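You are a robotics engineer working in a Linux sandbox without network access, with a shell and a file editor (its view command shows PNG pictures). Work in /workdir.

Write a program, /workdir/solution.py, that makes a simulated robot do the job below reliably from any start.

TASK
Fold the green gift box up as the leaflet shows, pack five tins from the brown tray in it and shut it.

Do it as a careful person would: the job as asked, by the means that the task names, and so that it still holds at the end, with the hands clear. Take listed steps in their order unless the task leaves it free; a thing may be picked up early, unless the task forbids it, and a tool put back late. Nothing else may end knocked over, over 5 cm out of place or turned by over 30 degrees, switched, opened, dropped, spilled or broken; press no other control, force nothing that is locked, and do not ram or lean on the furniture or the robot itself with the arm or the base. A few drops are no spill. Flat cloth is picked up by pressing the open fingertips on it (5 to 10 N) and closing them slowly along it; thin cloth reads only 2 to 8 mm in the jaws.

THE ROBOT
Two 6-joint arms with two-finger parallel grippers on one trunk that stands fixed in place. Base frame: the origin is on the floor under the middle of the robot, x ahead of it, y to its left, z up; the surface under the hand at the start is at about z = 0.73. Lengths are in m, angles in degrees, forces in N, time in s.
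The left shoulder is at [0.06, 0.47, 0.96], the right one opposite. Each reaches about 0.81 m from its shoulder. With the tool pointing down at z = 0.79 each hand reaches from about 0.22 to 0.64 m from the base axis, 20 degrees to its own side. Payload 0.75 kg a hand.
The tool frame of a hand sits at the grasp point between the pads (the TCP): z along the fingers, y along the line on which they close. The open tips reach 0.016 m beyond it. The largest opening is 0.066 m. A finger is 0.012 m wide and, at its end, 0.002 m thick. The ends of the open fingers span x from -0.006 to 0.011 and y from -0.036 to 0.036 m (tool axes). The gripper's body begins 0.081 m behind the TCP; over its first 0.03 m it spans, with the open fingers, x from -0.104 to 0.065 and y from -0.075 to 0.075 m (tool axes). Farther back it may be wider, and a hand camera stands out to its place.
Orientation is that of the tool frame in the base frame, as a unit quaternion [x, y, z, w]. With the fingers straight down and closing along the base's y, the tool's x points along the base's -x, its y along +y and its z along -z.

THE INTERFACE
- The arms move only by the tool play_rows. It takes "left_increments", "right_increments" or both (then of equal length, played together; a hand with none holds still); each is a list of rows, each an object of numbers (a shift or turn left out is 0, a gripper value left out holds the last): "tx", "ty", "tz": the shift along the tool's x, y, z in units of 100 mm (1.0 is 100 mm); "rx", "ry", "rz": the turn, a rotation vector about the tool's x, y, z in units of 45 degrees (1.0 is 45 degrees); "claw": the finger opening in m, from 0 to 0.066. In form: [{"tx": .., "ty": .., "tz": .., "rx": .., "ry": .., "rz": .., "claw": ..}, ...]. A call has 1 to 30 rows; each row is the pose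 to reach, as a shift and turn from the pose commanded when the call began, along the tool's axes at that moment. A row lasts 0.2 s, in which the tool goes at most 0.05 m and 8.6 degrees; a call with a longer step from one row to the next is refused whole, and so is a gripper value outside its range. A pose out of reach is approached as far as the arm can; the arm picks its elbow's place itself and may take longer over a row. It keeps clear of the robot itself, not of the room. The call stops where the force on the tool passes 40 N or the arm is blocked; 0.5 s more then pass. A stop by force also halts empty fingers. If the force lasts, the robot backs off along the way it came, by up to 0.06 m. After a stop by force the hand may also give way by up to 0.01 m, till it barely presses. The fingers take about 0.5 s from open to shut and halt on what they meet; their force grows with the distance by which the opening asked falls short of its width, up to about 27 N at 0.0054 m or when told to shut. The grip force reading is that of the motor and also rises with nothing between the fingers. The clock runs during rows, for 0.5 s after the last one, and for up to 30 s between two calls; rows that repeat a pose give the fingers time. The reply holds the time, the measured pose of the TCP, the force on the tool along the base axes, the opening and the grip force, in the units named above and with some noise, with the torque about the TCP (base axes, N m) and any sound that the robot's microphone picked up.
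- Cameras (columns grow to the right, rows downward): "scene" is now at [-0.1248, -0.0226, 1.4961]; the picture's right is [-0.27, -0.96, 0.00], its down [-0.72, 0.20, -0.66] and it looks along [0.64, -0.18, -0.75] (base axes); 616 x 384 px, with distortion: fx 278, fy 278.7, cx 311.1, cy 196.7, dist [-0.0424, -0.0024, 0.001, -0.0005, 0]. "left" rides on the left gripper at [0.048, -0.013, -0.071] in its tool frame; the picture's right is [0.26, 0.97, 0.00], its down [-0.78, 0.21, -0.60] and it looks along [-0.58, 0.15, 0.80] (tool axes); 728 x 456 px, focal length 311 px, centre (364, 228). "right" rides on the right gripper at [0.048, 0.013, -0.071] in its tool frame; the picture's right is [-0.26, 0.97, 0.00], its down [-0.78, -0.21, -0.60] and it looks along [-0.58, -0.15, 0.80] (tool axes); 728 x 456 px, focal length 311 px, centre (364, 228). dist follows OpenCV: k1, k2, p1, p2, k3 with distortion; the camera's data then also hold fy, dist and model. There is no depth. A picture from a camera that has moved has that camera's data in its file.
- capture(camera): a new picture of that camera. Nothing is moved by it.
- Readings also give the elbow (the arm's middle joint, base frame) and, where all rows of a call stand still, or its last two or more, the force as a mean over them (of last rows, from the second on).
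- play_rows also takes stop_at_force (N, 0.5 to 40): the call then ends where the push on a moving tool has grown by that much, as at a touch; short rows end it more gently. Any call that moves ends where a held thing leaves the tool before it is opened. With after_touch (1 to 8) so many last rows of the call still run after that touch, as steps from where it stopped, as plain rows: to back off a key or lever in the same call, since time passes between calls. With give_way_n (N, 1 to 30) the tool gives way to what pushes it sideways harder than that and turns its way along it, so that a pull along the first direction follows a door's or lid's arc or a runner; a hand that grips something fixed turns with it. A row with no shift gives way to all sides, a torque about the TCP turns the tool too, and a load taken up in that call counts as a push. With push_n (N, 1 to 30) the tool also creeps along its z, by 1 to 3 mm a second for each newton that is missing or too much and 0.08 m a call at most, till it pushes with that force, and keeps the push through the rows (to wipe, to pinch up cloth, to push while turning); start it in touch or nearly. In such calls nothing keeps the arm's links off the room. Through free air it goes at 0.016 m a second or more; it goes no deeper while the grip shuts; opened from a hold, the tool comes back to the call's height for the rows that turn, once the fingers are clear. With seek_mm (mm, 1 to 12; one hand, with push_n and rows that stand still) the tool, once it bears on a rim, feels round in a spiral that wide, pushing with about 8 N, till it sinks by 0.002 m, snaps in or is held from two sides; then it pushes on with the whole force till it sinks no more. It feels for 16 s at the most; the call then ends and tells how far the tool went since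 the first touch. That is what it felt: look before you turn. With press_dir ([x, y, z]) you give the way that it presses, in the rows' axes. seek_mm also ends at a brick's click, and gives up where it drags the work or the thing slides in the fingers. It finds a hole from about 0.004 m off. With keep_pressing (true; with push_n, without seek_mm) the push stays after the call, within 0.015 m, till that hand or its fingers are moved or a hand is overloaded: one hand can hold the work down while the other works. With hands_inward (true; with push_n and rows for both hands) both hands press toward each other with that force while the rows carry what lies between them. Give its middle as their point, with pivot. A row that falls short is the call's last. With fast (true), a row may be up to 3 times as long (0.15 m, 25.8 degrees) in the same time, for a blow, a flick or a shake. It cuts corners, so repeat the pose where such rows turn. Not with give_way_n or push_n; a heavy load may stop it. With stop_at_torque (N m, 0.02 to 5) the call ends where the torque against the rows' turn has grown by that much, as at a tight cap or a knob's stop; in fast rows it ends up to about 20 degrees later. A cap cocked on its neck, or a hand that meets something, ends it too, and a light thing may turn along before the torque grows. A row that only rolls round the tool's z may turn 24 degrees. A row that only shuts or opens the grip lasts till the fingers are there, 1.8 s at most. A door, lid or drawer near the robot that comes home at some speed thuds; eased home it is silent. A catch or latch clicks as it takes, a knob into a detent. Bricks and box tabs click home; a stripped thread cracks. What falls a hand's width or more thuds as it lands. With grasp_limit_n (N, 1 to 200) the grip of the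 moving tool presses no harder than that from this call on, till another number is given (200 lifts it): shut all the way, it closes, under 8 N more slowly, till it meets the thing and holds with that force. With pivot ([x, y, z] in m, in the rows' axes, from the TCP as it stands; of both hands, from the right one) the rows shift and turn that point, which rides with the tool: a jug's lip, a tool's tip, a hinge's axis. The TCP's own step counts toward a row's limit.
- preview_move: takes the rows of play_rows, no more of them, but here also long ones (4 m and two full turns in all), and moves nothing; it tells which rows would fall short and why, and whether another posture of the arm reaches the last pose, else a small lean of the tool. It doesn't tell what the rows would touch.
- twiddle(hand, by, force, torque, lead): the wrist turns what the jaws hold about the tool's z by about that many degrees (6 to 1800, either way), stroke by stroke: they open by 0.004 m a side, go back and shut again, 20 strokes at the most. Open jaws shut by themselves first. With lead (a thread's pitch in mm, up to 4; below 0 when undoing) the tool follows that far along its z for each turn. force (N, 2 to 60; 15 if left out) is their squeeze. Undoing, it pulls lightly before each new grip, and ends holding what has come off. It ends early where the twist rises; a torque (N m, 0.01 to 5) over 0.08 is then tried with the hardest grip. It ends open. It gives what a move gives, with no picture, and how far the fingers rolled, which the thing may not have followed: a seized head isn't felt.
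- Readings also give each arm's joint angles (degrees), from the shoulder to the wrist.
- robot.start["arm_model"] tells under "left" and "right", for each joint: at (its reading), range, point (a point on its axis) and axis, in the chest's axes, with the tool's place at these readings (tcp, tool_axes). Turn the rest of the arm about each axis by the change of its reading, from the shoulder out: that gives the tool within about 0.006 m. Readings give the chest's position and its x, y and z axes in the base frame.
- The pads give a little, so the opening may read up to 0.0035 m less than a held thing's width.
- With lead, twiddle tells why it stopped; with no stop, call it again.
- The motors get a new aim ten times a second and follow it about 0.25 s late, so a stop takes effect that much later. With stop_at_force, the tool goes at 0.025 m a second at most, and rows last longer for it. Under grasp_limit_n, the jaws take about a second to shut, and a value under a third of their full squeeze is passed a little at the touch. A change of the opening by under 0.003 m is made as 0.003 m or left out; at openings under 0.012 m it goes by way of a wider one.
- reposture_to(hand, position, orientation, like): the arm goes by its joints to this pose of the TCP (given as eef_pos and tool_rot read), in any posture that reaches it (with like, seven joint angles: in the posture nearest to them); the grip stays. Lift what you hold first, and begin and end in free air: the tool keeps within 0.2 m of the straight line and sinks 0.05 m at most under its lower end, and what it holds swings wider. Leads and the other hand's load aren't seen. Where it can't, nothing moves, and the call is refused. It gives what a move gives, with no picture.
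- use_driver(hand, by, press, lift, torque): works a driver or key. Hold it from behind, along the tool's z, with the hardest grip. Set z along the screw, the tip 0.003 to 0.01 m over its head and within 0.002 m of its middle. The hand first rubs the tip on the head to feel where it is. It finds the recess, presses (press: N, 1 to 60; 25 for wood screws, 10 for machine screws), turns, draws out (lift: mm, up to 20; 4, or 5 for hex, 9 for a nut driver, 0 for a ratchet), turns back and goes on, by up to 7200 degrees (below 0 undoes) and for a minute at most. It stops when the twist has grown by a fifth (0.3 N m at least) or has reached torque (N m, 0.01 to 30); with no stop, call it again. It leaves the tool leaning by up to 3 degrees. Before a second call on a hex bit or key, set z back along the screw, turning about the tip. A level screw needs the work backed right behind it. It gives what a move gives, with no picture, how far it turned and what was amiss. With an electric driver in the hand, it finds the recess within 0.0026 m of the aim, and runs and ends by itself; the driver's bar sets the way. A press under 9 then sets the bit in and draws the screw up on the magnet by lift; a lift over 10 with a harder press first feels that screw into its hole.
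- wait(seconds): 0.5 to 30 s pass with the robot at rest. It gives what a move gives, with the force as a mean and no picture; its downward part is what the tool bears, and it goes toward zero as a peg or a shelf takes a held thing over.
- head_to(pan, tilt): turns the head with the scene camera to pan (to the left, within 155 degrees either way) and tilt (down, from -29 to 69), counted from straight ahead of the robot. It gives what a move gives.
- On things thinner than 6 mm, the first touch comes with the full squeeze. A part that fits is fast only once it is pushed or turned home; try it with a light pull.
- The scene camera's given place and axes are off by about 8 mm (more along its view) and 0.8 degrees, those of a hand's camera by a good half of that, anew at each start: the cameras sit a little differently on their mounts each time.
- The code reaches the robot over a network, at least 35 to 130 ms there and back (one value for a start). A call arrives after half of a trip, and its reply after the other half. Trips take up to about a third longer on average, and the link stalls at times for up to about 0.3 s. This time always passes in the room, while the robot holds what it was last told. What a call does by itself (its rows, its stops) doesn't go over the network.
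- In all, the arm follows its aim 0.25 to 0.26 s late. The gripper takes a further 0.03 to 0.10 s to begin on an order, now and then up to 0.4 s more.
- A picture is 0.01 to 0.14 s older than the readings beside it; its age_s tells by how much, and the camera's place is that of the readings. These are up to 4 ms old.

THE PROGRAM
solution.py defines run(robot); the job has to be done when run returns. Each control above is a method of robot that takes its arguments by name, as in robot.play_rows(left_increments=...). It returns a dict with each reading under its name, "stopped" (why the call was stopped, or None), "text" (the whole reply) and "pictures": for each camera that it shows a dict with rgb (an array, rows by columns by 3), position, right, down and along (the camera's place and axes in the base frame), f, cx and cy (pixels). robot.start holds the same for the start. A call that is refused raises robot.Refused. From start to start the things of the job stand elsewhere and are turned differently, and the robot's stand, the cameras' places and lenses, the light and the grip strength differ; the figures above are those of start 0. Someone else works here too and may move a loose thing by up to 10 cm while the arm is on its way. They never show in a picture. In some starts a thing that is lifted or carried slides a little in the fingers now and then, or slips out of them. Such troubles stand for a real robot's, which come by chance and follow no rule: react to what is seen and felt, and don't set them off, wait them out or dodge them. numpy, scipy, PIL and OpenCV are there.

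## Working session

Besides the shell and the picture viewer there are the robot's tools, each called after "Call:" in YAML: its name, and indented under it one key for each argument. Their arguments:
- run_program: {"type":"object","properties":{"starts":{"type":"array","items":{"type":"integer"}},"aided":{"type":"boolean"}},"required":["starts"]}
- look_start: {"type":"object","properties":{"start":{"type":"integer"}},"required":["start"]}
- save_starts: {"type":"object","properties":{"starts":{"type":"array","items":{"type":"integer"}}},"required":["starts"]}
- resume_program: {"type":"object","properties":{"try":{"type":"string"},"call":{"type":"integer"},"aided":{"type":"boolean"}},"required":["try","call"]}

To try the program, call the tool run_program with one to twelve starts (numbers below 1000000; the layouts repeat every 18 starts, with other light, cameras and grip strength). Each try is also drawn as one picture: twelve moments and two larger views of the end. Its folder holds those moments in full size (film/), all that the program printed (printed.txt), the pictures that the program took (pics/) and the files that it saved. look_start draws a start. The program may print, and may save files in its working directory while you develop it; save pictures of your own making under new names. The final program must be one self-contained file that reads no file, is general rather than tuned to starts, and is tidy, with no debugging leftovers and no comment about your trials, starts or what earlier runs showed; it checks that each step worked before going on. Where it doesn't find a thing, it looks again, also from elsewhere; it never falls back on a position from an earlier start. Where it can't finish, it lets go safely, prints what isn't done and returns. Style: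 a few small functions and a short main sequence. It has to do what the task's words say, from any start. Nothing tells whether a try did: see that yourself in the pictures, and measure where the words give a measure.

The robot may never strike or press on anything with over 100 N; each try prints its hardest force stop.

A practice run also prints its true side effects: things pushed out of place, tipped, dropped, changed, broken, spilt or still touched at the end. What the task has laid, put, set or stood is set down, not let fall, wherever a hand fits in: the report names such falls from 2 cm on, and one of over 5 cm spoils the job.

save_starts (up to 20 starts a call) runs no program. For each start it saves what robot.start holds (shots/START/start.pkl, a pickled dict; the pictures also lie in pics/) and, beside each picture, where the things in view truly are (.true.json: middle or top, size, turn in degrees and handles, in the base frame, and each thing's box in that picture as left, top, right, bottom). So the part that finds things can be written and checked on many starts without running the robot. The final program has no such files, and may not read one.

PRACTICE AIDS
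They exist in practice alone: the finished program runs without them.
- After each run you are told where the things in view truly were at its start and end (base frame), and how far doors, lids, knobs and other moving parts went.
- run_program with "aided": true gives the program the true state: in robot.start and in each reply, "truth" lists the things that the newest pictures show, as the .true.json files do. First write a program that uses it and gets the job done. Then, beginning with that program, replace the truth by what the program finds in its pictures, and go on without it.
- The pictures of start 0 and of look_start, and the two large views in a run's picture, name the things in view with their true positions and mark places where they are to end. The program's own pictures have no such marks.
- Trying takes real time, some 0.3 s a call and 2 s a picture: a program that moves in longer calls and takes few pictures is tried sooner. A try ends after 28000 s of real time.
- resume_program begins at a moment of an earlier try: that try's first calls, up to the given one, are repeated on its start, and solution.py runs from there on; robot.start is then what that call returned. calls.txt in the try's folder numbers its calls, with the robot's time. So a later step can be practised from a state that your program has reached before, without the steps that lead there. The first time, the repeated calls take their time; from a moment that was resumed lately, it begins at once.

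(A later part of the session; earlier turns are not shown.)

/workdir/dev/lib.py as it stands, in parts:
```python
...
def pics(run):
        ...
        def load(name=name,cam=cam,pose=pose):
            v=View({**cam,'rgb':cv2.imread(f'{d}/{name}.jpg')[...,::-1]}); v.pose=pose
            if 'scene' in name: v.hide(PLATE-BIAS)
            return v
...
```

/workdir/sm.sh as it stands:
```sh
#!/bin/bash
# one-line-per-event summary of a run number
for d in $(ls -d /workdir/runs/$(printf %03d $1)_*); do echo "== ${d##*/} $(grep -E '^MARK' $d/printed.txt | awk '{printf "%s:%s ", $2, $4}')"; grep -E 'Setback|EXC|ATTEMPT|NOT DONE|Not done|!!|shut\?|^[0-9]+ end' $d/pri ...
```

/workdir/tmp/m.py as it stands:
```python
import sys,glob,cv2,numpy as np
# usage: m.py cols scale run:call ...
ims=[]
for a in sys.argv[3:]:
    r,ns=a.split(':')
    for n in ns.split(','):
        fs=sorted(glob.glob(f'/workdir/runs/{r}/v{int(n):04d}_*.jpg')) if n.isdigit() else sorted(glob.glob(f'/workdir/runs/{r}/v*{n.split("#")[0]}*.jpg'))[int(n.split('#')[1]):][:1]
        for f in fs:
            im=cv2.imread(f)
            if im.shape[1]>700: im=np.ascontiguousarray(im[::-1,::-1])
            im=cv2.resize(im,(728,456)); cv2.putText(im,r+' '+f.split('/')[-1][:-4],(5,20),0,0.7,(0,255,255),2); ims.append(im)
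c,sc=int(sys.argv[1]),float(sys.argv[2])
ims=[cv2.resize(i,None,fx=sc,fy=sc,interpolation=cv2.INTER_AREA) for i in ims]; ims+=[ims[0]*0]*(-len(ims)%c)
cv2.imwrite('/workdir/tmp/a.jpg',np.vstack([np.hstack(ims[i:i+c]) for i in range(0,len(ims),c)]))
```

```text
truly, at the end (base frame, m): green gift box middle [0.316, 0.088, 0.731], turned 7.0 degrees; yellow t-shirt middle [0.583, 0.785, 0.741], its own corners (two of the hem, then the upper outer ends) [[0.693, 0.813, 0.743], [0.692, 0.737, 0.738], [0.613, 0.719, 0.739], [0.612, 0.848, 0.741]], the middle of its top edge [0.695, 0.79, 0.739], 28% lying open
truly, parts that move: green gift box left front ear turns from 90 (shut) to 0 (open) degrees: -0 at the start, -2.5 to 139.4 on the way, 89.6 at the end; green gift box front wall turns from 90 (shut) to 0 (open) degrees: -0 at the start, -1.4 to 91.1 on the way, 89.4 at the end; green gift box left side turns from 90 (shut) to 0 (open) degrees: 0 at the start, 0 to 136.3 on the way, 89.6 at the end; green gift box wall top turns from 90 (shut) to 0 (open) degrees: -0 at the start, -1.5 to 92.7 on the way, 91 at the end; green gift box inner wall turns from 90 (shut) to 0 (open) degrees: 0 at the start, -0.1 to 122.5 on the way, 88.2 at the end; green gift box right front ear turns from 90 (shut) to 0 (open) degrees: -0 at the start, -0.7 to 138.9 on the way, 89.6 at the end; green gift box left back ear turns from 90 (shut) to 0 (open) degrees: 0 at the start, -2.6 to 139.7 on the way, 83.3 at the end; green gift box right side turns from 90 (shut) to 0 (open) degrees: 0 at the start, 0 to 132.8 on the way, 89.6 at the end
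                                                                                                                                                                                                                                                                                                                                                                                                                                                                                                                                                                                                                                                                                                                                                                                                                                                                                                                                                                                                                                                                                                                                                                                                                                                                                                                                                                                                                                                                                                                                                                                                                                                                                                                                                                                                                                                                                                                                                                                                                                                                                                                                                                                                                                                                                                                                                                                                                                                                                                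                                                                                                  .

start 131: the program ran to its end; ended at 1339 s after 712 calls; force stops 0; side effects: none; picture: runs/072_start131/film.png
truly, at the start (base frame, m): green gift box middle [0.356, 0.345, 0.731], turned 27.0 degrees; tin middle [0.418, 0.015, 0.749], turned 20.0 degrees; green gift box inside top [0.355, 0.346, 0.733], turned 27.0 degrees; tin middle [0.382, -0.047, 0.749], turned -30.0 degrees; tin middle [0.418, -0.109, 0.749], turned -55.0 degrees; tin middle [0.346, -0.11, 0.749], turned -80.0 degrees; tin middle [0.454, -0.047, 0.749], turned -5.0 degrees; brown tray middle [0.409, -0.063, 0.737], turned -30.0 degrees; green gift box right front ear middle [0.508, 0.289, 0.731], turned to -0.0 degrees (shut 90.0, open 0.0); green gift box right side middle [0.456, 0.395, 0.731], turned to 0.0 degrees (shut 90.0, open 0.0); green gift box front wall middle [0.408, 0.24, 0.731], turned to -0.0 degrees (shut 90.0, open 0.0); green gift box wall top middle [0.421, 0.215, 0.731], turned to -0.0 degrees (shut 90.0, open 0.0); green gift box inner wall middle [0.433, 0.19, 0.731], turned to 0.0 degrees (shut 90.0, open 0.0); gift box leaflet middle [0.698, 0.223, 0.863], turned -96.0 degrees; green gift box right back ear middle [0.404, 0.498, 0.731], turned to 0.0 degrees (shut 90.0, open 0.0); green gift box left front ear middle [0.309, 0.19, 0.731], turned to -0.0 degrees (shut 90.0, open 0.0)
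truly, at the end (base frame, m): green gift box back wall middle [0.382, 0.217, 0.757], turned to 88.2 degrees (shut 90.0, open 0.0)
truly, parts that move: green gift box right front ear turns from 90 (shut) to 0 (open) degrees: -0 at the start, -1.7 to 140.1 on the way, 89.6 at the end; green gift box right side turns from 90 (shut) to 0 (open) degrees: 0 at the start, 0 to 135.3 on the way, 89.6 at the end; green gift box front wall turns from 90 (shut) to 0 (open) degrees: -0 at the start, -1.1 to 91.1 on the way, 89.4 at the end; green gift box wall top turns from 90 (shut) to 0 (open) degrees: -0 at the start, -1.5 to 90.6 on the way, 89 at the end; green gift box inner wall turns from 90 (shut) to 0 (open) degrees: 0 at the start, 0 to 122 on the way, 90.1 at the end; green gift box right back ear turns from 90 (shut) to 0 (open) degrees: 0 at the start, -1.3 to 140.3 on the way, 83.6 at the end; green gift box left front ear turns from 90 (shut) to 0 (open) degrees: -0 at the start, -0 to 139.9 on the way, 89.6 at the end; green gift box right lid wing turns from 90 (shut) to 0 (open) degrees: 0 at the start, 0 to 157.7 on the way, 87.9 at the end
                                                                                                                                                                                                                                                                                                                                                                                                                                                                                                                                                                                                                                                                                                                                                                                                                                                                                                                                                                                                                                                                                                                                                                                                                                                                        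                                                                                                                                                                                                                                                                                                                                                                                                                                                                                                                                                                                                                                                                                                                                                                                                                                                                                                                                                                                                                                                                                                                                                                                                                                                                                                                          .

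start 133: the program ran to its end; ended at 1317 s after 707 calls; force stops 0; side effects: none; picture: runs/072_start133/film.png
truly, at the start (base frame, m): green gift box middle [0.421, 0.257, 0.731], turned -15.0 degrees; tin middle [0.37, -0.096, 0.749], turned 147.0 degrees; green gift box inside top [0.422, 0.259, 0.733], turned -15.0 degrees; tin middle [0.513, -0.078, 0.749], turned 47.0 degrees; tin middle [0.441, -0.087, 0.749], turned 97.0 degrees; tin middle [0.398, -0.03, 0.749], turned 122.0 degrees; tin middle [0.469, -0.021, 0.749], turned 72.0 degrees; green gift box back wall middle [0.451, 0.37, 0.731], turned to -0.0 degrees (shut 90.0, open 0.0); green gift box right side middle [0.529, 0.228, 0.731], turned to 0.0 degrees (shut 90.0, open 0.0); green gift box right back ear middle [0.559, 0.341, 0.731], turned to 0.0 degrees (shut 90.0, open 0.0); green gift box left side middle [0.313, 0.286, 0.731], turned to 0.0 degrees (shut 90.0, open 0.0); green gift box left back ear middle [0.343, 0.398, 0.731], turned to 0.0 degrees (shut 90.0, open 0.0); green gift box lid middle [0.48, 0.478, 0.731], turned to 0.0 degrees (shut 90.0, open 0.0); green gift box front wall middle [0.391, 0.144, 0.731], turned to -0.0 degrees (shut 90.0, open 0.0); green gift box right lid wing middle [0.579, 0.455, 0.731], turned to 0.0 degrees (shut 90.0, open 0.0); green gift box right front ear middle [0.499, 0.115, 0.731], turned to -0.0 degrees (shut 90.0, open 0.0)
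truly, at the end (base frame, m): green gift box inside top [0.359, 0.128, 0.733], turned 6.0 degrees
truly, parts that move: green gift box back wall turns from 90 (shut) to 0 (open) degrees: -0 at the start, -0.9 to 27.8 on the way, 27.8 at the end; green gift box right side turns from 90 (shut) to 0 (open) degrees: 0 at the start, 0 to 135 on the way, 89.5 at the end; green gift box right back ear turns from 90 (shut) to 0 (open) degrees: 0 at the start, -1 to 140.7 on the way, 83.9 at the end; green gift box left side turns from 90 (shut) to 0 (open) degrees: 0 at the start, 0 to 135.2 on the way, 89.5 at the end; green gift box left back ear turns from 90 (shut) to 0 (open) degrees: 0 at the start, -1.2 to 139.7 on the way, 83.3 at the end; green gift box lid turns from 90 (shut) to 0 (open) degrees: 0 at the start, -1.9 to 93.4 on the way, 93.4 at the end; green gift box front wall turns from 90 (shut) to 0 (open) degrees: -0 at the start, -1.5 to 90.9 on the way, 89.4 at the end; green gift box right lid wing turns from 90 (shut) to 0 (open) degrees: 0 at the start, 0 to 152.6 on the way, 87.9 at the end
                                                                                                                                                                                                                                                                                                                                                                                                                                                                                                                                                                                                                                                                                                                                                                                                                                                                                                                                                                                                                                                                                                                                                                                                                                                                                                                      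                                                                                                                                                                                                                                                                                                                                                                                                                                                                                                                                                                                                                                                                                                                                                                                                                                                                                                                                                                                                                                                                                                                                                                                                                                                                            .

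start 135: the program ran to its end; ended at 1352 s after 716 calls; force stops 1, the hardest at 40 N; side effects: none; picture: runs/072_start135/film.png
truly, at the start (base frame, m): green gift box middle [0.327, 0.263, 0.731], turned 4.0 degrees; tin middle [0.373, -0.025, 0.749], turned 28.0 degrees; green gift box inside top [0.327, 0.265, 0.733], turned 4.0 degrees; tin middle [0.345, -0.091, 0.749], turned -22.0 degrees; tin middle [0.417, -0.082, 0.749], turned 3.0 degrees; tin middle [0.389, -0.148, 0.749], turned -47.0 degrees; tin middle [0.318, -0.158, 0.749], turned -72.0 degrees; brown tray middle [0.374, -0.103, 0.737], turned -22.0 degrees; green gift box front wall middle [0.335, 0.147, 0.731], turned to -0.0 degrees (shut 90.0, open 0.0); green gift box wall top middle [0.337, 0.118, 0.731], turned to -0.0 degrees (shut 90.0, open 0.0); green gift box inner wall middle [0.339, 0.09, 0.731], turned to 0.0 degrees (shut 90.0, open 0.0); green gift box left front ear middle [0.224, 0.138, 0.731], turned to -0.0 degrees (shut 90.0, open 0.0); green gift box right front ear middle [0.446, 0.153, 0.731], turned to -0.0 degrees (shut 90.0, open 0.0); green gift box left side middle [0.216, 0.256, 0.731], turned to 0.0 degrees (shut 90.0, open 0.0); green gift box right side middle [0.439, 0.271, 0.731], turned to 0.0 degrees (shut 90.0, open 0.0); green gift box back wall middle [0.319, 0.38, 0.731], turned to -0.0 degrees (shut 90.0, open 0.0)
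truly, at the end (base frame, m): green gift box middle [0.33, 0.141, 0.731], turned 0.0 degrees; yellow t-shirt middle [0.533, 0.785, 0.741], its own corners (two of the hem, then the upper outer ends) [[0.643, 0.813, 0.743], [0.642, 0.737, 0.738], [0.563, 0.719, 0.739], [0.562, 0.848, 0.741]], the middle of its top edge [0.645, 0.79, 0.739], 28% lying open; green gift box back wall middle [0.33, 0.234, 0.757], turned to 87.6 degrees (shut 90.0, open 0.0); gift box leaflet middle [0.643, 0.288, 0.863], turned -109.0 degrees
truly, parts that move: green gift box front wall turns from 90 (shut) to 0 (open) degrees: -0 at the start, -0.6 to 92.9 on the way, 89.4 at the end; green gift box wall top turns from 90 (shut) to 0 (open) degrees: -0 at the start, -1.4 to 92.1 on the way, 90.5 at the end; green gift box inner wall turns from 90 (shut) to 0 (open) degrees: 0 at the start, 0 to 122.9 on the way, 88.7 at the end; green gift box left front ear turns from 90 (shut) to 0 (open) degrees: -0 at the start, -0.1 to 138.9 on the way, 89.6 at the end; green gift box right front ear turns from 90 (shut) to 0 (open) degrees: -0 at the start, -1.6 to 140.2 on the way, 89.6 at the end; green gift box left side turns from 90 (shut) to 0 (open) degrees: 0 at the start, 0 to 132.3 on the way, 89.6 at the end; green gift box right side turns from 90 (shut) to 0 (open) degrees: 0 at the start, 0 to 135.6 on the way, 89.6 at the end; green gift box back wall turns from 90 (shut) to 0 (open) degrees: -0 at the start, -0.6 to 87.6 on the way, 87.6 at the end
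                                                                                                                                                                                                                                                                                                                                                                                                                                                                                                                                                                                                                                                                                                                                                                                                                                                                                                                                                                                                                                                                                                                                                                                                                                                                                                                                                                                                                                                                                                                                                                                                                                                                                                                                                                                                                                                                                                                                                                                                                                                                                                                                                                                                                                                                                                                                                                                                                                                                                                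                                                                                                  .

start 136: the program ran to its end; ended at 1436 s after 823 calls; force stops 1, the hardest at 40 N; side effects: none; picture: runs/072_start136/film.png
truly, at the start (base frame, m): green gift box middle [0.364, 0.171, 0.731], turned 5.0 degrees; tin middle [0.504, -0.222, 0.749], turned -66.0 degrees; green gift box inside top [0.364, 0.173, 0.733], turned 5.0 degrees; tin middle [0.375, -0.159, 0.749], turned -166.0 degrees; tin middle [0.38, -0.23, 0.749], turned -141.0 degrees; tin middle [0.444, -0.262, 0.749], turned -91.0 degrees; tin middle [0.44, -0.191, 0.749], turned -116.0 degrees; brown tray middle [0.426, -0.218, 0.737], turned -116.0 degrees; green gift box left front ear middle [0.262, 0.045, 0.731], turned to -0.0 degrees (shut 90.0, open 0.0); green gift box front wall middle [0.373, 0.055, 0.731], turned to -0.0 degrees (shut 90.0, open 0.0); green gift box wall top middle [0.375, 0.026, 0.731], turned to -0.0 degrees (shut 90.0, open 0.0); green gift box left side middle [0.252, 0.162, 0.731], turned to 0.0 degrees (shut 90.0, open 0.0); green gift box inner wall middle [0.377, -0.002, 0.731], turned to 0.0 degrees (shut 90.0, open 0.0); green gift box right front ear middle [0.484, 0.063, 0.731], turned to -0.0 degrees (shut 90.0, open 0.0); green gift box left back ear middle [0.243, 0.278, 0.731], turned to 0.0 degrees (shut 90.0, open 0.0); green gift box right side middle [0.475, 0.18, 0.731], turned to 0.0 degrees (shut 90.0, open 0.0)
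truly, at the end (base frame, m): yellow t-shirt middle [0.583, 0.685, 0.741], its own corners (two of the hem, then the upper outer ends) [[0.693, 0.713, 0.743], [0.692, 0.637, 0.738], [0.613, 0.619, 0.739], [0.613, 0.748, 0.741]], the middle of its top edge [0.695, 0.69, 0.739], 28% lying open
truly, parts that move: green gift box left front ear turns from 90 (shut) to 0 (open) degrees: -0 at the start, -1.7 to 139.9 on the way, 89.6 at the end; green gift box front wall turns from 90 (shut) to 0 (open) degrees: -0 at the start, -2.8 to 90.8 on the way, 89.4 at the end; green gift box wall top turns from 90 (shut) to 0 (open) degrees: -0 at the start, -1.5 to 90.9 on the way, 89.3 at the end; green gift box left side turns from 90 (shut) to 0 (open) degrees: 0 at the start, 0 to 135.6 on the way, 89.6 at the end; green gift box inner wall turns from 90 (shut) to 0 (open) degrees: 0 at the start, 0 to 122.1 on the way, 89.9 at the end; green gift box right front ear turns from 90 (shut) to 0 (open) degrees: -0 at the start, -1.6 to 139.5 on the way, 89.6 at the end; green gift box left back ear turns from 90 (shut) to 0 (open) degrees: 0 at the start, -1.7 to 140.8 on the way, 83.9 at the end; green gift box right side turns from 90 (shut) to 0 (open) degrees: 0 at the start, 0 to 135.5 on the way, 89.6 at the end
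                                                                                                                                                                                                                                                                                                                                                                                                                                                                                                                                                                                                                                                                                                                                                                                                                                                                                                                                                                                                                                                                                                                                                                                                                                                                                                                                                                                                                                                                                                                                                                                                                                                                                                                                                                                                                                                                                                                                                                                                                                                                                                                                                                                                                                                                                                                                                                                                                                                                                                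                                                                                                  .

start 137: the program ran to its end; ended at 1246 s after 679 calls; force stops 0; side effects: none; picture: runs/072_start137/film.png
truly, at the start (base frame, m): green gift box middle [0.406, 0.291, 0.731], turned 0.0 degrees; tin middle [0.496, -0.095, 0.749], turned -104.0 degrees; green gift box inside top [0.406, 0.293, 0.733], turned 0.0 degrees; tin middle [0.426, -0.078, 0.749], turned -154.0 degrees; tin middle [0.446, -0.147, 0.749], turned -129.0 degrees; tin middle [0.516, -0.164, 0.749], turned -79.0 degrees; tin middle [0.566, -0.112, 0.749], turned -54.0 degrees; brown tray middle [0.488, -0.126, 0.737], turned -104.0 degrees; green gift box left front ear middle [0.294, 0.174, 0.731], turned to -0.0 degrees (shut 90.0, open 0.0); green gift box wall top middle [0.405, 0.146, 0.731], turned to -0.0 degrees (shut 90.0, open 0.0); green gift box front wall middle [0.405, 0.174, 0.731], turned to -0.0 degrees (shut 90.0, open 0.0); green gift box inner wall middle [0.405, 0.118, 0.731], turned to 0.0 degrees (shut 90.0, open 0.0); green gift box left side middle [0.294, 0.291, 0.731], turned to 0.0 degrees (shut 90.0, open 0.0); green gift box right front ear middle [0.517, 0.173, 0.731], turned to -0.0 degrees (shut 90.0, open 0.0); green gift box right side middle [0.517, 0.291, 0.731], turned to 0.0 degrees (shut 90.0, open 0.0); green gift box left back ear middle [0.295, 0.408, 0.731], turned to 0.0 degrees (shut 90.0, open 0.0)
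truly, at the end (base frame, m): green gift box back wall middle [0.404, 0.201, 0.757], turned to 87.6 degrees (shut 90.0, open 0.0)
truly, parts that move: green gift box left front ear turns from 90 (shut) to 0 (open) degrees: -0 at the start, -0.1 to 139.5 on the way, 89.6 at the end; green gift box wall top turns from 90 (shut) to 0 (open) degrees: -0 at the start, -1.2 to 92.4 on the way, 90.8 at the end; green gift box front wall turns from 90 (shut) to 0 (open) degrees: -0 at the start, -1.4 to 90.6 on the way, 89.4 at the end; green gift box inner wall turns from 90 (shut) to 0 (open) degrees: 0 at the start, 0 to 126.4 on the way, 88.4 at the end; green gift box left side turns from 90 (shut) to 0 (open) degrees: 0 at the start, 0 to 133.2 on the way, 89.6 at the end; green gift box right front ear turns from 90 (shut) to 0 (open) degrees: -0 at the start, -1.8 to 140.1 on the way, 89.6 at the end; green gift box right side turns from 90 (shut) to 0 (open) degrees: 0 at the start, 0 to 134.8 on the way, 89.6 at the end; green gift box left back ear turns from 90 (shut) to 0 (open) degrees: 0 at the start, -0.2 to 139.4 on the way, 83.1 at the end
                                                                                                                                                                                                                                                                                                                                                                                                                                                                                                                                                                                                                                                                                                                                                                                                                                                                                                                                                                                                                                                                                                                                                                                                                                                                        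                                                                                                                                                                                                                                                                                                                                                                                                                                                                                                                                                                                                                                                                                                                                                                                                                                                                                                                                                                                                                                                                                                                                                                                                                                                                                                                          .

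start 139: the program ran to its end; ended at 1534 s after 868 calls; force stops 0; side effects: none; picture: runs/072_start139/film.png
truly, at the start (base frame, m): green gift box middle [0.448, 0.116, 0.731], turned -19.0 degrees; tin middle [0.464, -0.324, 0.749], turned -89.0 degrees; green gift box inside top [0.449, 0.117, 0.733], turned -19.0 degrees; tin middle [0.535, -0.334, 0.749], turned -64.0 degrees; tin middle [0.554, -0.211, 0.749], turned 11.0 degrees; tin middle [0.58, -0.278, 0.749], turned -14.0 degrees; tin middle [0.509, -0.268, 0.749], turned -39.0 degrees; green gift box left front ear middle [0.304, 0.041, 0.731], turned to -0.0 degrees (shut 90.0, open 0.0); green gift box front wall middle [0.41, 0.005, 0.731], turned to -0.0 degrees (shut 90.0, open 0.0); brown tray middle [0.533, -0.287, 0.737], turned -39.0 degrees; green gift box wall top middle [0.401, -0.022, 0.731], turned to -0.0 degrees (shut 90.0, open 0.0); green gift box left side middle [0.342, 0.152, 0.731], turned to 0.0 degrees (shut 90.0, open 0.0); green gift box inner wall middle [0.392, -0.048, 0.731], turned to 0.0 degrees (shut 90.0, open 0.0); green gift box right front ear middle [0.515, -0.032, 0.731], turned to -0.0 degrees (shut 90.0, open 0.0); green gift box right side middle [0.554, 0.079, 0.731], turned to 0.0 degrees (shut 90.0, open 0.0); green gift box left back ear middle [0.38, 0.262, 0.731], turned to 0.0 degrees (shut 90.0, open 0.0)
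truly, at the end (base frame, m): 
truly, parts that move: green gift box left front ear turns from 90 (shut) to 0 (open) degrees: -0 at the start, -2.7 to 139.7 on the way, 89.6 at the end; green gift box front wall turns from 90 (shut) to 0 (open) degrees: -0 at the start, -0.9 to 91.2 on the way, 89.4 at the end; green gift box wall top turns from 90 (shut) to 0 (open) degrees: -0 at the start, -0.9 to 90.4 on the way, 88.8 at the end; green gift box left side turns from 90 (shut) to 0 (open) degrees: 0 at the start, 0 to 136.4 on the way, 89.6 at the end; green gift box inner wall turns from 90 (shut) to 0 (open) degrees: 0 at the start, -0.2 to 121.4 on the way, 90.4 at the end; green gift box right front ear turns from 90 (shut) to 0 (open) degrees: -0 at the start, -0.9 to 137.3 on the way, 89.6 at the end; green gift box right side turns from 90 (shut) to 0 (open) degrees: 0 at the start, 0 to 134.8 on the way, 89.6 at the end; green gift box left back ear turns from 90 (shut) to 0 (open) degrees: 0 at the start, -2.8 to 140.3 on the way, 83.6 at the end
                                                                                                                                                                                                                                                                                                                                                                                                                                                                                                                                                                                                                                                                                                                                                                                                                                                                                                                                                                                                                                                                                                                                                                                                                                                                                                                                                                        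                                                                                                                                                                                                                                                                                                                                                                                                                                                                                                                                                                                                                                                                                                                                                                                                                                                                                                                                                                                                                                                                                                                                                                                                                          .

start 141: the program ran to its end; ended at 1414 s after 768 calls; force stops 1, the hardest at 40 N; side effects: none; picture: runs/072_start141/film.png
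truly, at the start (base frame, m): green gift box middle [0.392, 0.157, 0.731], turned -4.0 degrees; tin middle [0.371, -0.242, 0.749], turned 57.0 degrees; green gift box inside top [0.392, 0.159, 0.733], turned -4.0 degrees; tin middle [0.374, -0.171, 0.749], turned 82.0 degrees; tin middle [0.435, -0.209, 0.749], turned 32.0 degrees; tin middle [0.311, -0.204, 0.749], turned 107.0 degrees; tin middle [0.432, -0.281, 0.749], turned 7.0 degrees; green gift box front wall middle [0.383, 0.041, 0.731], turned to -0.0 degrees (shut 90.0, open 0.0); green gift box wall top middle [0.381, 0.012, 0.731], turned to -0.0 degrees (shut 90.0, open 0.0); green gift box left front ear middle [0.272, 0.048, 0.731], turned to -0.0 degrees (shut 90.0, open 0.0); green gift box inner wall middle [0.379, -0.016, 0.731], turned to 0.0 degrees (shut 90.0, open 0.0); green gift box left side middle [0.28, 0.165, 0.731], turned to 0.0 degrees (shut 90.0, open 0.0); green gift box right front ear middle [0.495, 0.032, 0.731], turned to -0.0 degrees (shut 90.0, open 0.0); green gift box right side middle [0.503, 0.149, 0.731], turned to 0.0 degrees (shut 90.0, open 0.0); brown tray middle [0.388, -0.216, 0.737], turned 57.0 degrees; green gift box back wall middle [0.4, 0.274, 0.731], turned to -0.0 degrees (shut 90.0, open 0.0)
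truly, at the end (base frame, m): green gift box middle [0.388, 0.039, 0.731], turned -1.0 degrees; yellow t-shirt middle [0.583, 0.685, 0.741], its own corners (two of the hem, then the upper outer ends) [[0.693, 0.713, 0.743], [0.692, 0.637, 0.738], [0.613, 0.619, 0.739], [0.613, 0.748, 0.741]], the middle of its top edge [0.695, 0.69, 0.739], 28% lying open
truly, parts that move: green gift box front wall turns from 90 (shut) to 0 (open) degrees: -0 at the start, -0.6 to 90.6 on the way, 89.4 at the end; green gift box wall top turns from 90 (shut) to 0 (open) degrees: -0 at the start, -1.3 to 91.7 on the way, 90 at the end; green gift box left front ear turns from 90 (shut) to 0 (open) degrees: -0 at the start, -0.2 to 139.3 on the way, 89.6 at the end; green gift box inner wall turns from 90 (shut) to 0 (open) degrees: 0 at the start, 0 to 138.3 on the way, 89.2 at the end; green gift box left side turns from 90 (shut) to 0 (open) degrees: 0 at the start, 0 to 134.1 on the way, 89.6 at the end; green gift box right front ear turns from 90 (shut) to 0 (open) degrees: -0 at the start, -0.8 to 139 on the way, 89.6 at the end; green gift box right side turns from 90 (shut) to 0 (open) degrees: 0 at the start, 0 to 134.8 on the way, 89.6 at the end; green gift box back wall turns from 90 (shut) to 0 (open) degrees: -0 at the start, -1.7 to 87.6 on the way, 87.6 at the end
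                                                                                                                                                                                                                                                                                                                                                                                                                                                                                                                                                                                                                                                                                                                                                                                                                                                                                                                                                                                                                                                                                                                                                                                                                                                                                                                                                                                                                                                                                                                                                                                                                                                                                                                                                                                                                                                                                                                                                                                                                                                                                                                                                                                                                                                                                                                                                                                                                                                                                                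                                                                                                  .

start 142: the program ran to its end; ended at 1346 s after 759 calls; force stops 0; side effects: none; picture: runs/072_start142/film.png
truly, at the start (base frame, m): green gift box middle [0.363, 0.128, 0.731], turned 2.0 degrees; tin middle [0.317, -0.245, 0.749], turned -84.0 degrees; green gift box inside top [0.363, 0.129, 0.733], turned 2.0 degrees; tin middle [0.397, -0.126, 0.749], turned 16.0 degrees; tin middle [0.357, -0.185, 0.749], turned -34.0 degrees; tin middle [0.388, -0.25, 0.749], turned -59.0 degrees; tin middle [0.428, -0.19, 0.749], turned -9.0 degrees; brown tray middle [0.383, -0.203, 0.737], turned -34.0 degrees; green gift box front wall middle [0.368, 0.011, 0.731], turned to -0.0 degrees (shut 90.0, open 0.0); green gift box wall top middle [0.369, -0.017, 0.731], turned to -0.0 degrees (shut 90.0, open 0.0); green gift box left front ear middle [0.256, 0.006, 0.731], turned to -0.0 degrees (shut 90.0, open 0.0); green gift box inner wall middle [0.37, -0.045, 0.731], turned to 0.0 degrees (shut 90.0, open 0.0); green gift box left side middle [0.251, 0.123, 0.731], turned to 0.0 degrees (shut 90.0, open 0.0); green gift box right front ear middle [0.479, 0.015, 0.731], turned to -0.0 degrees (shut 90.0, open 0.0); green gift box right side middle [0.474, 0.132, 0.731], turned to 0.0 degrees (shut 90.0, open 0.0); green gift box back wall middle [0.358, 0.244, 0.731], turned to -0.0 degrees (shut 90.0, open 0.0)
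truly, at the end (base frame, m): yellow t-shirt middle [0.533, 0.685, 0.741], its own corners (two of the hem, then the upper outer ends) [[0.643, 0.713, 0.743], [0.642, 0.637, 0.738], [0.563, 0.619, 0.739], [0.563, 0.748, 0.741]], the middle of its top edge [0.645, 0.69, 0.739], 28% lying open
truly, parts that move: green gift box front wall turns from 90 (shut) to 0 (open) degrees: -0 at the start, -1.1 to 90.9 on the way, 89.4 at the end; green gift box wall top turns from 90 (shut) to 0 (open) degrees: -0 at the start, -1.4 to 92.2 on the way, 90.7 at the end; green gift box left front ear turns from 90 (shut) to 0 (open) degrees: -0 at the start, -0.6 to 139.4 on the way, 89.6 at the end; green gift box inner wall turns from 90 (shut) to 0 (open) degrees: 0 at the start, 0 to 121.9 on the way, 88.5 at the end; green gift box left side turns from 90 (shut) to 0 (open) degrees: 0 at the start, 0 to 134.6 on the way, 89.5 at the end; green gift box right front ear turns from 90 (shut) to 0 (open) degrees: -0 at the start, -1.3 to 139.6 on the way, 89.6 at the end; green gift box right side turns from 90 (shut) to 0 (open) degrees: 0 at the start, 0 to 135.3 on the way, 89.5 at the end; green gift box back wall turns from 90 (shut) to 0 (open) degrees: -0 at the start, -0.7 to 89.3 on the way, 89.3 at the end
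                                                                                                                                                                                                                                                                                                                                                                                                                                                                                                                                                                                                                                                                                                                                                                                                                                                                                                                                                                                                                                                                                                                                                                                                                                                                                                                                                                                                                                                                                                                                                                                                                                                                                                                                                                                                                                                                                                                                                                                                                                                                                                                                                                                                                                                                                                                                                                                                                                                                                                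                                                                                                  .

start 143: the program ran to its end; ended at 1329 s after 728 calls; force stops 2, the hardest at 40 N; side effects: none; picture: runs/072_start143/film.png
truly, at the start (base frame, m): green gift box middle [0.473, 0.271, 0.731], turned 22.0 degrees; tin middle [0.384, -0.14, 0.749], turned -96.0 degrees; green gift box inside top [0.473, 0.273, 0.733], turned 22.0 degrees; tin middle [0.414, -0.205, 0.749], turned -71.0 degrees; tin middle [0.456, -0.147, 0.749], turned -46.0 degrees; tin middle [0.343, -0.198, 0.749], turned -121.0 degrees; tin middle [0.313, -0.133, 0.749], turned -146.0 degrees; green gift box left front ear middle [0.414, 0.12, 0.731], turned to -0.0 degrees (shut 90.0, open 0.0); brown tray middle [0.381, -0.17, 0.737], turned -96.0 degrees; green gift box left side middle [0.37, 0.229, 0.731], turned to 0.0 degrees (shut 90.0, open 0.0); green gift box front wall middle [0.517, 0.163, 0.731], turned to -0.0 degrees (shut 90.0, open 0.0); green gift box wall top middle [0.527, 0.136, 0.731], turned to -0.0 degrees (shut 90.0, open 0.0); green gift box inner wall middle [0.538, 0.11, 0.731], turned to 0.0 degrees (shut 90.0, open 0.0); green gift box left back ear middle [0.327, 0.337, 0.731], turned to 0.0 degrees (shut 90.0, open 0.0); green gift box back wall middle [0.43, 0.379, 0.731], turned to -0.0 degrees (shut 90.0, open 0.0); green gift box right front ear middle [0.621, 0.203, 0.731], turned to -0.0 degrees (shut 90.0, open 0.0)
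truly, at the end (base frame, m): 
truly, parts that move: green gift box left front ear turns from 90 (shut) to 0 (open) degrees: -0 at the start, -2.2 to 139.4 on the way, 89.6 at the end; green gift box left side turns from 90 (shut) to 0 (open) degrees: 0 at the start, 0 to 136.1 on the way, 89.5 at the end; green gift box front wall turns from 90 (shut) to 0 (open) degrees: -0 at the start, -0.6 to 91.6 on the way, 89.4 at the end; green gift box wall top turns from 90 (shut) to 0 (open) degrees: -0 at the start, -1.4 to 94.8 on the way, 92.2 at the end; green gift box inner wall turns from 90 (shut) to 0 (open) degrees: 0 at the start, -0.2 to 123.8 on the way, 87 at the end; green gift box left back ear turns from 90 (shut) to 0 (open) degrees: 0 at the start, -2.3 to 139.9 on the way, 83.8 at the end; green gift box back wall turns from 90 (shut) to 0 (open) degrees: -0 at the start, -0.9 to 88.9 on the way, 88.9 at the end; green gift box right front ear turns from 90 (shut) to 0 (open) degrees: -0 at the start, -1.4 to 138.7 on the way, 89.6 at the end
                                                                                                                                                                                                                                                                                                                                                                                                                                                                                                                                                                                                                                                                                                                                                                                                                                                                                                                                                                                                                                                                                                                                                                                                                                                                                                                                                                        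                                                                                                                                                                                                                                                                                                                                                                                                                                                                                                                                                                                                                                                                                                                                                                                                                                                                                                                                                                                                                                                                                                                                                                                                                          .
```

```bash
cd /workdir && ./sm.sh 72 9 | grep -v 'heard: click, click' | cut -c1-130; grep -h crest runs/072*/printed.txt | cut -c1-45 | paste - - -
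```

```text
== 072_start126 ready:64 sides:174 ears:260 front:396 wings:538 flap:577 back:602 tins:722 lid:796 
797 end None None None 
== 072_start127 ready:61 sides:165 ears:251 front:370 wings:481 flap:515 back:551 tins:667 lid:707 
ATTEMPT FAILED 130 the left arm: stopped in row 1 (left hand): the force on the tool passed its limit at 40 N 
708 end [0.43, 0.088, 0.731] -3.0 0 
== 072_start130 ready:61 sides:168 ears:261 front:401 wings:522 flap:563 back:605 tins:750 lid:824 
ATTEMPT FAILED 686 the tin is no longer there
825 end [0.316, 0.088, 0.731] 7.0 0 
== 072_start131 ready:61 sides:150 ears:237 front:378 wings:479 flap:518 back:554 tins:670 lid:711 
712 end None None None BW=88
== 072_start133 ready:64 sides:171 ears:267 front:390 wings:495 flap:525 back:560 tins:666 lid:706 
707 end None None None 
== 072_start135 ready:64 sides:151 ears:249 front:388 wings:494 flap:535 back:571 tins:674 lid:715 
ATTEMPT FAILED 80 the left arm: stopped in row 2 (left hand): the held thing left the tool
ATTEMPT FAILED 474 the left arm: stopped in row 1 (left hand): the force on the tool passed its limit at 40 N 
716 end [0.33, 0.141, 0.731] 0.0 0 BW=88
== 072_start136 ready:64 sides:173 ears:272 front:432 wings:570 flap:608 back:645 tins:782 lid:822 
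ATTEMPT FAILED 314 the left arm: stopped in row 10 (left hand): the force on the tool passed its limit at 40 N 
823 end None None None 
== 072_start137 ready:61 sides:149 ears:245 front:382 wings:471 flap:508 back:544 tins:638 lid:678 
679 end None None None BW=88
== 072_start139 ready:64 sides:210 ears:303 front:480 wings:627 flap:661 back:697 tins:827 lid:867 
868 end None None None 
== 072_start141 ready:64 sides:180 ears:263 front:422 wings:525 flap:567 back:603 tins:726 lid:767 
ATTEMPT FAILED 287 the left arm: stopped in row 10 (left hand): the held thing left the tool
ATTEMPT FAILED 506 the left arm: stopped in row 1 (left hand): the force on the tool passed its limit at 40 N 
ATTEMPT FAILED 664 the tin is no longer there
768 end [0.388, 0.039, 0.731] -1.0 0 
== 072_start142 ready:64 sides:178 ears:273 front:425 wings:519 flap:551 back:576 tins:718 lid:758 
759 end None None None 
== 072_start143 ready:61 sides:151 ears:244 front:375 wings:495 flap:537 back:574 tins:686 lid:727 
ATTEMPT FAILED 453 the left arm: stopped in row 2 (left hand): the force on the tool passed its limit at 40 N 
ATTEMPT FAILED 463 the left arm: stopped in row 2 (left hand): the force on the tool passed its limit at 40 N 
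728 end None None None 
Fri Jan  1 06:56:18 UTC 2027
.  356 crest  [66, -83, 54, -1, 3, 1] w 3.4 g	.  338 crest  [66, -82, 55, -1, 3, 2] w 3.6 g	.  370 crest  [67, -83, 54, 0, 4, 2] w 2.4 g 
.  338 crest  [65, -83, 54, -1, 3, 1] w 2.9 g	.  359 crest  [66, -84, 55, -1, 2, 2] w 2.8 g	.  357 crest  [66, -85, 54, -1, 1, 2] w 1.7 g
.  401 crest  [65, -84, 54, -1, 2, 1] w 3.0 g	.  351 crest  [66, -84, 54, -1, 2, 1] w 1.5 g	.  449 crest  [67, -85, 55, 0, 1, 2] w 1.3 g 
.  391 crest  [67, -84, 54, 0, 3, 1] w 2.2 g 	.  387 crest  [66, -81, 51, -1, 5, -3] w 1.9 	.  394 crest  [66, -87, 54, -1, 3, 1] w 1.9 g
.  344 crest  [67, -84, 54, 0, 2, 1] w 1.8 g 		
```

```bash
cd /workdir && sed 's/ *$//' runs/072_start133/printed.txt | awk '/MARK tins/,0' | cut -c1-150 | head -48
```

```text
MARK tins call 666 t 1200.3
. 667 see [352. 117.   9.]
. choose right 1 (-35, -87, 90, -35, 50) room 24.0 [ 37.  46. -70.]
 670 see [352. 117.   9.] err [ 0.7  1.1 -0.7] mis [4.]
. choose left 0 (30, 90, 22) room 23.0 [-27.  53. -71.]
.  677 l      [37, -33, 130, 3, 1, 0] w 9.2 g 0.0 F [-7  8  1]
.  677 lid    [-27, -86, 55, -2, 0, 0] w 20.4 g 0.1 F [ 0 -1 13]
.  679 l      [37, -50, 100, 3, 2, 1] w 9.2 g 0.1 F [-6  8  2]
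.  679 lid    [-28, -112, 74, -3, 7, 4] w 20.6 g 0.1 F [ 9  9 -5]
 681 see [353. 117.  10.] lid=66/71
.  685 l      [27, -60, 73, 3, 1, 1] w 9.2 g 0.1 F [-7  7  4]
.  685 lid    [-28, -75, 72, -4, 3, 0] w 20.6 g 0.1 F [-6 -6  1]
.  687 l      [27, -61, 66, 3, 1, 1] w 9.2 g 0.0 F [-6  8  5]
.  687 lid    [-28, -123, 159, -4, 4, 3] w 20.6 g 0.0 F [ 2  4 -5]
.  689 lid    [24, -59, 49, 0, 4, -6] w 9.2 g 0.2 F [ 6 -5 10]
694 back [0.359, 0.126, 0.731] 6.0 0 FW=89 IW=93 LLW=95 LS=90 L=93 LF=87 RLW=88 RS=90 WT=87
 702 see [350. 117.   4.] err None mis [1.9] back=90/nan lid=89/nan
. choose right 3 (35, -87, 90, -35, 50) room 28.0 [ 34.  49. -65.]
 705 see [352. 124.   6.] back=87/nan lid=93/93
MARK lid call 706 t 1316.8
707 end None None None
                                                                                                                                                      
```

```bash
cd /workdir; grep -n "back=" runs/072_start133/printed.txt | cut -c1-140; python3 tmp/m.py 3 0.8 072_start133:667,680,692,702,704,707; python3 - <<'E'
import pickle
for p in pickle.load(open('/workdir/runs/072_start133/pics.pkl','rb')):
    if int(p[0][1:5])>550:
        t={x['name']:x for x in p[3]}
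        b=t.get('green gift box back wall'); l=t.get('green gift box lid')
        if b or int(p[0][1:5])>666: print(p[0],b and (b['now'],b['centre']),l and (l['now'],l['centre']))
E
```

```text
208: 560 see [353. 116.   9.] back=19/28 lid=11/-1
211: 564 see [353. 116.   9.] back=21/28 lid=7/-1
217: 574 see [354. 116.   9.] back=22/28
269: 702 see [350. 117.   4.] err None mis [1.9] back=90/nan lid=89/nan
271: 705 see [352. 124.   6.] back=87/nan lid=93/93
v0559_right_s (27.8, [0.343, 0.232, 0.743]) (-1.1, [0.328, 0.33, 0.794])
v0564_scene_s (27.8, [0.343, 0.232, 0.743]) (-1.1, [0.328, 0.33, 0.794])
v0566_left_ (27.8, [0.343, 0.232, 0.743]) None
v0568_left_ (27.8, [0.343, 0.232, 0.743]) None
v0574_scene_s (27.8, [0.343, 0.232, 0.743]) None
v0581_scene_s (27.8, [0.343, 0.232, 0.743]) (-1.1, [0.328, 0.33, 0.794])
v0583_left_ (27.8, [0.343, 0.232, 0.743]) None
v0585_left_ (27.8, [0.343, 0.232, 0.743]) None
v0591_scene_s (27.8, [0.343, 0.232, 0.743]) (-1.1, [0.328, 0.33, 0.794])
v0598_scene_s (27.8, [0.343, 0.232, 0.743]) (-1.1, [0.328, 0.33, 0.794])
v0613_scene_s (27.8, [0.343, 0.232, 0.743]) None
v0623_scene_s (27.8, [0.343, 0.232, 0.743]) (-1.1, [0.328, 0.33, 0.794])
v0635_scene_s (27.8, [0.343, 0.232, 0.743]) None
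v0644_scene_s (27.8, [0.343, 0.232, 0.743]) (-1.1, [0.328, 0.33, 0.794])
v0656_scene_s (27.8, [0.343, 0.232, 0.743]) None
v0666_scene_s (27.8, [0.343, 0.232, 0.743]) (-1.1, [0.328, 0.33, 0.794])
v0667_scene_s (27.8, [0.343, 0.232, 0.743]) (-1.1, [0.328, 0.33, 0.794])
v0669_right_s None None
v0670_scene_s None None
v0680_right_s None (70.9, [0.359, 0.128, 0.809])
v0681_scene_s None (70.9, [0.359, 0.128, 0.809])
v0692_left_back None (93.4, [0.359, 0.132, 0.778])
v0693_right_back None (93.4, [0.359, 0.132, 0.778])
v0694_scene_back None (93.4, [0.359, 0.132, 0.778])
v0702_scene_s None None
v0704_right_s None (93.4, [0.359, 0.132, 0.778])
v0705_scene_s None (93.4, [0.359, 0.132, 0.778])
v0707_scene_end None None
```

View /workdir/tmp/a.jpg

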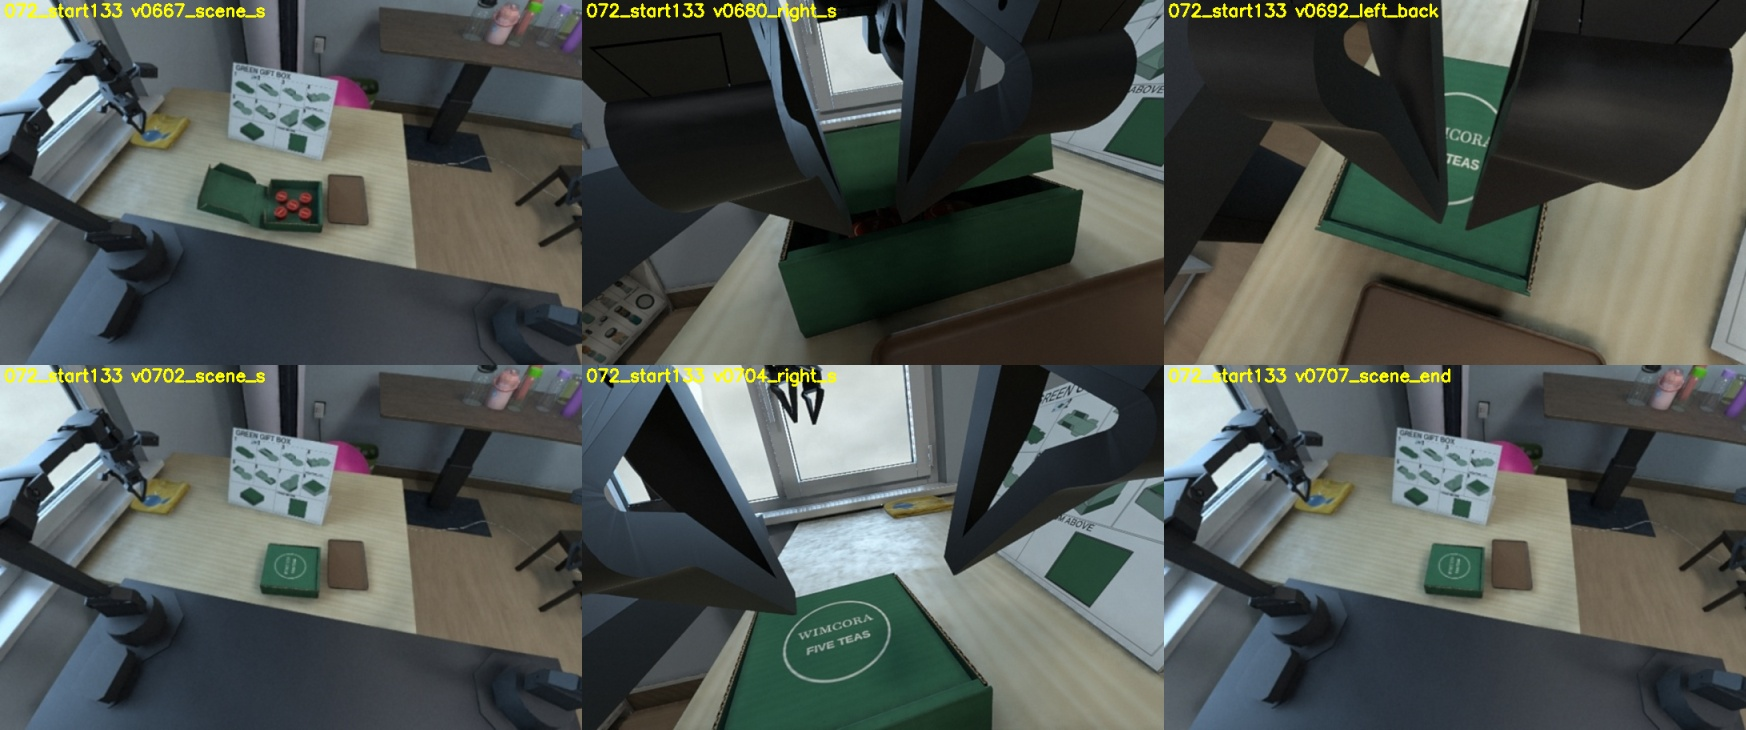

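```bash
cd /workdir && for s in 126 130; do sed 's/ *$//' runs/072_start$s/printed.txt | awk '/MARK tins/,/MARK lid/' | cut -c1-120 | grep -v ' lid    \[-' ; done; grep -h ' back=' runs/072*/printed.txt | awk '{print $(NF-1),$NF}' | grep 'lid=' | paste - - - - - -
```

```text
MARK tins call 722 t 1250.7
 723 see [410.  82.  -0.] err [0.3 2.  0.9] mis [1.5] near wing=96/90
. choose right 3 (35, -87, 90, -35, 50) room 29.0 [ 34.  50. -67.]
 726 see [409.  81.  -1.] rim=84/91 lining=96/88 far back ear=91/84
. choose left 2 (-30, 90, 22) room 31.0 [-26.  57. -73.]
.  733 l      [-23, -31, 128, 2, 3, -1] w 10.1 g 0.0 F [-6  8  1]
.  733 lid    [43, -88, 54, -2, -1, -2] w 20.2 g 0.0 F [ 0  0 14]
.  735 l      [-23, -49, 99, 1, 2, -1] w 10.2 g 0.0 F [-6  8  4]
.  735 lid    [42, -113, 74, -3, 6, 4] w 20.2 g 0.0 F [10  8 -5]
 737 see [411.  80.  -1.] err [ 1.8  0.2 -0.1] mis [8.2] rim=84/91 lining=96/88 lid=72/72
.  741 l      [-25, -57, 73, 1, 3, 0] w 10.2 g 0.0 F [-6  8  3]
.  741 lid    [41, -76, 70, -4, 2, -1] w 20.2 g 0.1 F [-7 -7  2]
.  743 l      [-26, -59, 65, 1, 2, 0] w 10.1 g 0.1 F [-6  8  4]
.  743 lid    [42, -123, 161, -3, 4, 5] w 20.2 g 0.1 F [10  8 -3]
750 back [0.413, 0.08, 0.731] 1.0 0 BW=89 FW=89 IW=88 LLW=90 LS=90 L=93 LF=87 RLW=88 RS=90 WT=91
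 758 see [409.  85.   0.] back=90/nan lid=60/nan
. choose right 1 (-35, -87, 90, -35, 50) room 20.0 [ 37.  42. -68.]
 761 see [409.  86.   2.] err None mis [5.3] rim=84/91 lining=96/88 back=90/89 lid=79/93
. choose right 1 (-35, -87, 90, -35, 50) room 22.0 [ 37.  44. -69.]
. choose left 5 (55, -90, -22) room 27.0 [-19.  63.  55.]
.  767 l      [49, -35, 129, -2, -1, 0] w 9.5 g 0.1 F [ 12 -11  -3]
.  769 l      [61, -52, 99, 1, 0, 0] w 9.5 g 0.0 F [-11  11   1]
 771 see [408.  87.   1.] err [0.1 0.8 0.6] mis [18.] rim=84/91 lining=96/88 back=93/88 lid=65/93
.  775 l      [60, -60, 73, 0, 1, 0] w 9.5 g 0.1 F [-11   9   3]
.  777 l      [61, -62, 66, 0, 0, 1] w 9.5 g 0.1 F [-8  6  3]
.  779 lid    [58, -59, 49, -3, 4, -6] w 9.5 g 0.0 F [-2  2 12]
784 back [0.412, 0.083, 0.731] 1.0 0 BW=88 FW=89 IW=88 LLW=90 LS=90 L=95 LF=85 RLW=88 RS=90 WT=91
 792 see [407.  85.  -1.] back=89/nan lid=65/nan
. choose right 3 (35, -87, 90, -35, 50) room 28.0 [ 34.  50. -66.]
 795 see [408.  89.   1.] rim=84/91 lining=96/88 back=87/nan lid=93/95 flap=80/85
MARK lid call 796 t 1461.7
MARK tins call 750 t 1316.2
. 751 see [312.  77.   5.]
. choose right 3 (35, -87, 90, -35, 50) room 23.0 [ 37.  45. -71.]
 754 see [311.  77.   4.] err [-1.8  1.5 -0.1] mis [6.5] rim=84/91 lining=96/88 near back ear=89/83
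. choose left 2 (-30, 90, 22) room 17.0 [-29.  50. -72.]
.  761 l      [-34, -33, 127, 1, 1, -2] w 10.5 g 0.1 F [-4  7  2]
.  761 lid    [43, -85, 56, -2, 2, 0] w 19.2 g 0.0 F [-1 -2 16]
.  763 l      [-23, -51, 99, 2, 1, -1] w 10.5 g 0.0 F [-4  7  3]
.  763 lid    [44, -112, 76, -1, 7, 6] w 19.9 g 0.1 F [ 7  8 -5]
 765 see [310.  77.   5.] err [-2.7  2.2  1.2] mis [3.2] rim=84/91 lining=96/88 lid=68/72
.  769 l      [-34, -61, 72, 2, 0, -1] w 10.5 g 0.0 F [-4  8  3]
.  769 lid    [42, -75, 72, -3, 3, 0] w 19.9 g 0.0 F [-5 -6  3]
.  771 l      [-35, -62, 65, 1, 0, 0] w 10.5 g 0.1 F [-3  5  4]
.  771 lid    [42, -124, 158, -3, 2, 2] w 19.9 g 0.1 F [ 1  0 -6]
778 back [0.316, 0.086, 0.731] 6.0 0 BW=88 FW=89 IW=88 LLW=88 LS=90 L=95 LF=85 RLW=91 RS=90 WT=91
 786 see [307.  86.   6.] err [-3.3  3.2 -0.4] mis [1.1] back=88/nan lid=91/nan
. choose right 3 (35, -87, 90, -35, 50) room 24.0 [ 37.  46. -71.]
 789 see [310.  80.   6.] err [-0.8 -3.1 -0.4] mis [0.4] rim=84/91 lining=96/88 back=81/88 lid=96/95
. choose right 3 (35, -87, 90, -35, 50) room 24.0 [ 37.  46. -72.]
. choose left 2 (-30, 90, 22) room 17.0 [ -16.   37. -141.]
.  795 l      [-27, -34, 130, -2, 0, 1] w 9.5 g 0.2 F [ 6 -8 -5]
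.  795 lid    [44, -88, 52, -1, -1, -4] w 19.2 g 0.1 F [-1 -2 13]
.  797 l      [-23, -50, 100, 2, 1, 0] w 9.5 g 0.0 F [-5  6  2]
.  797 lid    [43, -112, 75, -2, 7, 5] w 19.6 g 0.1 F [ 8  8 -5]
 799 see [309.  85.   8.] err [-1.3  1.   0.6] mis [23.6] rim=84/91 lining=96/88 back=93/88 lid=62/94
.  803 l      [-35, -65, 72, 2, 0, -1] w 9.5 g 0.0 F [-4  8  3]
.  803 lid    [45, -77, 71, 0, 1, -1] w 19.6 g 0.0 F [-4 -3  2]
.  805 l      [-35, -66, 64, 2, 0, -1] w 9.5 g 0.0 F [-4  7  3]
.  805 lid    [43, -121, 158, -2, 6, 2] w 19.6 g 0.0 F [ 4  5 -4]
812 back [0.316, 0.088, 0.731] 7.0 0 BW=88 FW=89 IW=88 LLW=88 LS=90 L=95 LF=85 RLW=91 RS=90 WT=91
 820 see [307.  81.   5.] err [-3.1 -3.9 -2.1] mis [1.4] back=90/nan lid=83/nan
. choose right 3 (35, -87, 90, -35, 50) room 23.0 [ 37.  45. -71.]
 823 see [309.  86.   6.] rim=84/91 lining=96/88 back=86/88 lid=94/95
MARK lid call 824 t 1536.6
back=90/nan lid=60/nan	back=90/89 lid=79/93	back=93/88 lid=65/93	back=89/nan lid=65/nan	lid=93/95 flap=80/85	back=21/nan lid=8/-1
back=88/nan lid=92/nan	lid=94/95 flap=80/85	back=23/nan lid=5/-1	back=88/nan lid=91/nan	back=81/88 lid=96/95	back=93/88 lid=62/94
back=90/nan lid=83/nan	back=86/88 lid=94/95	back=25/nan lid=1/-1	back=88/88 lid=92/nan	back=86/88 lid=93/94	back=19/28 lid=11/-1
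back=21/28 lid=7/-1	back=90/nan lid=89/nan	back=87/nan lid=93/93	back=24/nan lid=4/nan	back=84/88 lid=96/nan	lid=96/94 flap=79/85
back=86/nan lid=94/nan	back=24/nan lid=2/nan	back=86/88 lid=95/nan	lid=94/94 flap=79/85	back=83/nan lid=94/nan	back=87/nan lid=93/nan
back=87/88 lid=92/95	back=25/nan lid=3/-1	back=88/nan lid=91/nan	back=87/89 lid=93/93	back=21/nan lid=9/-1	back=90/nan lid=89/nan
```

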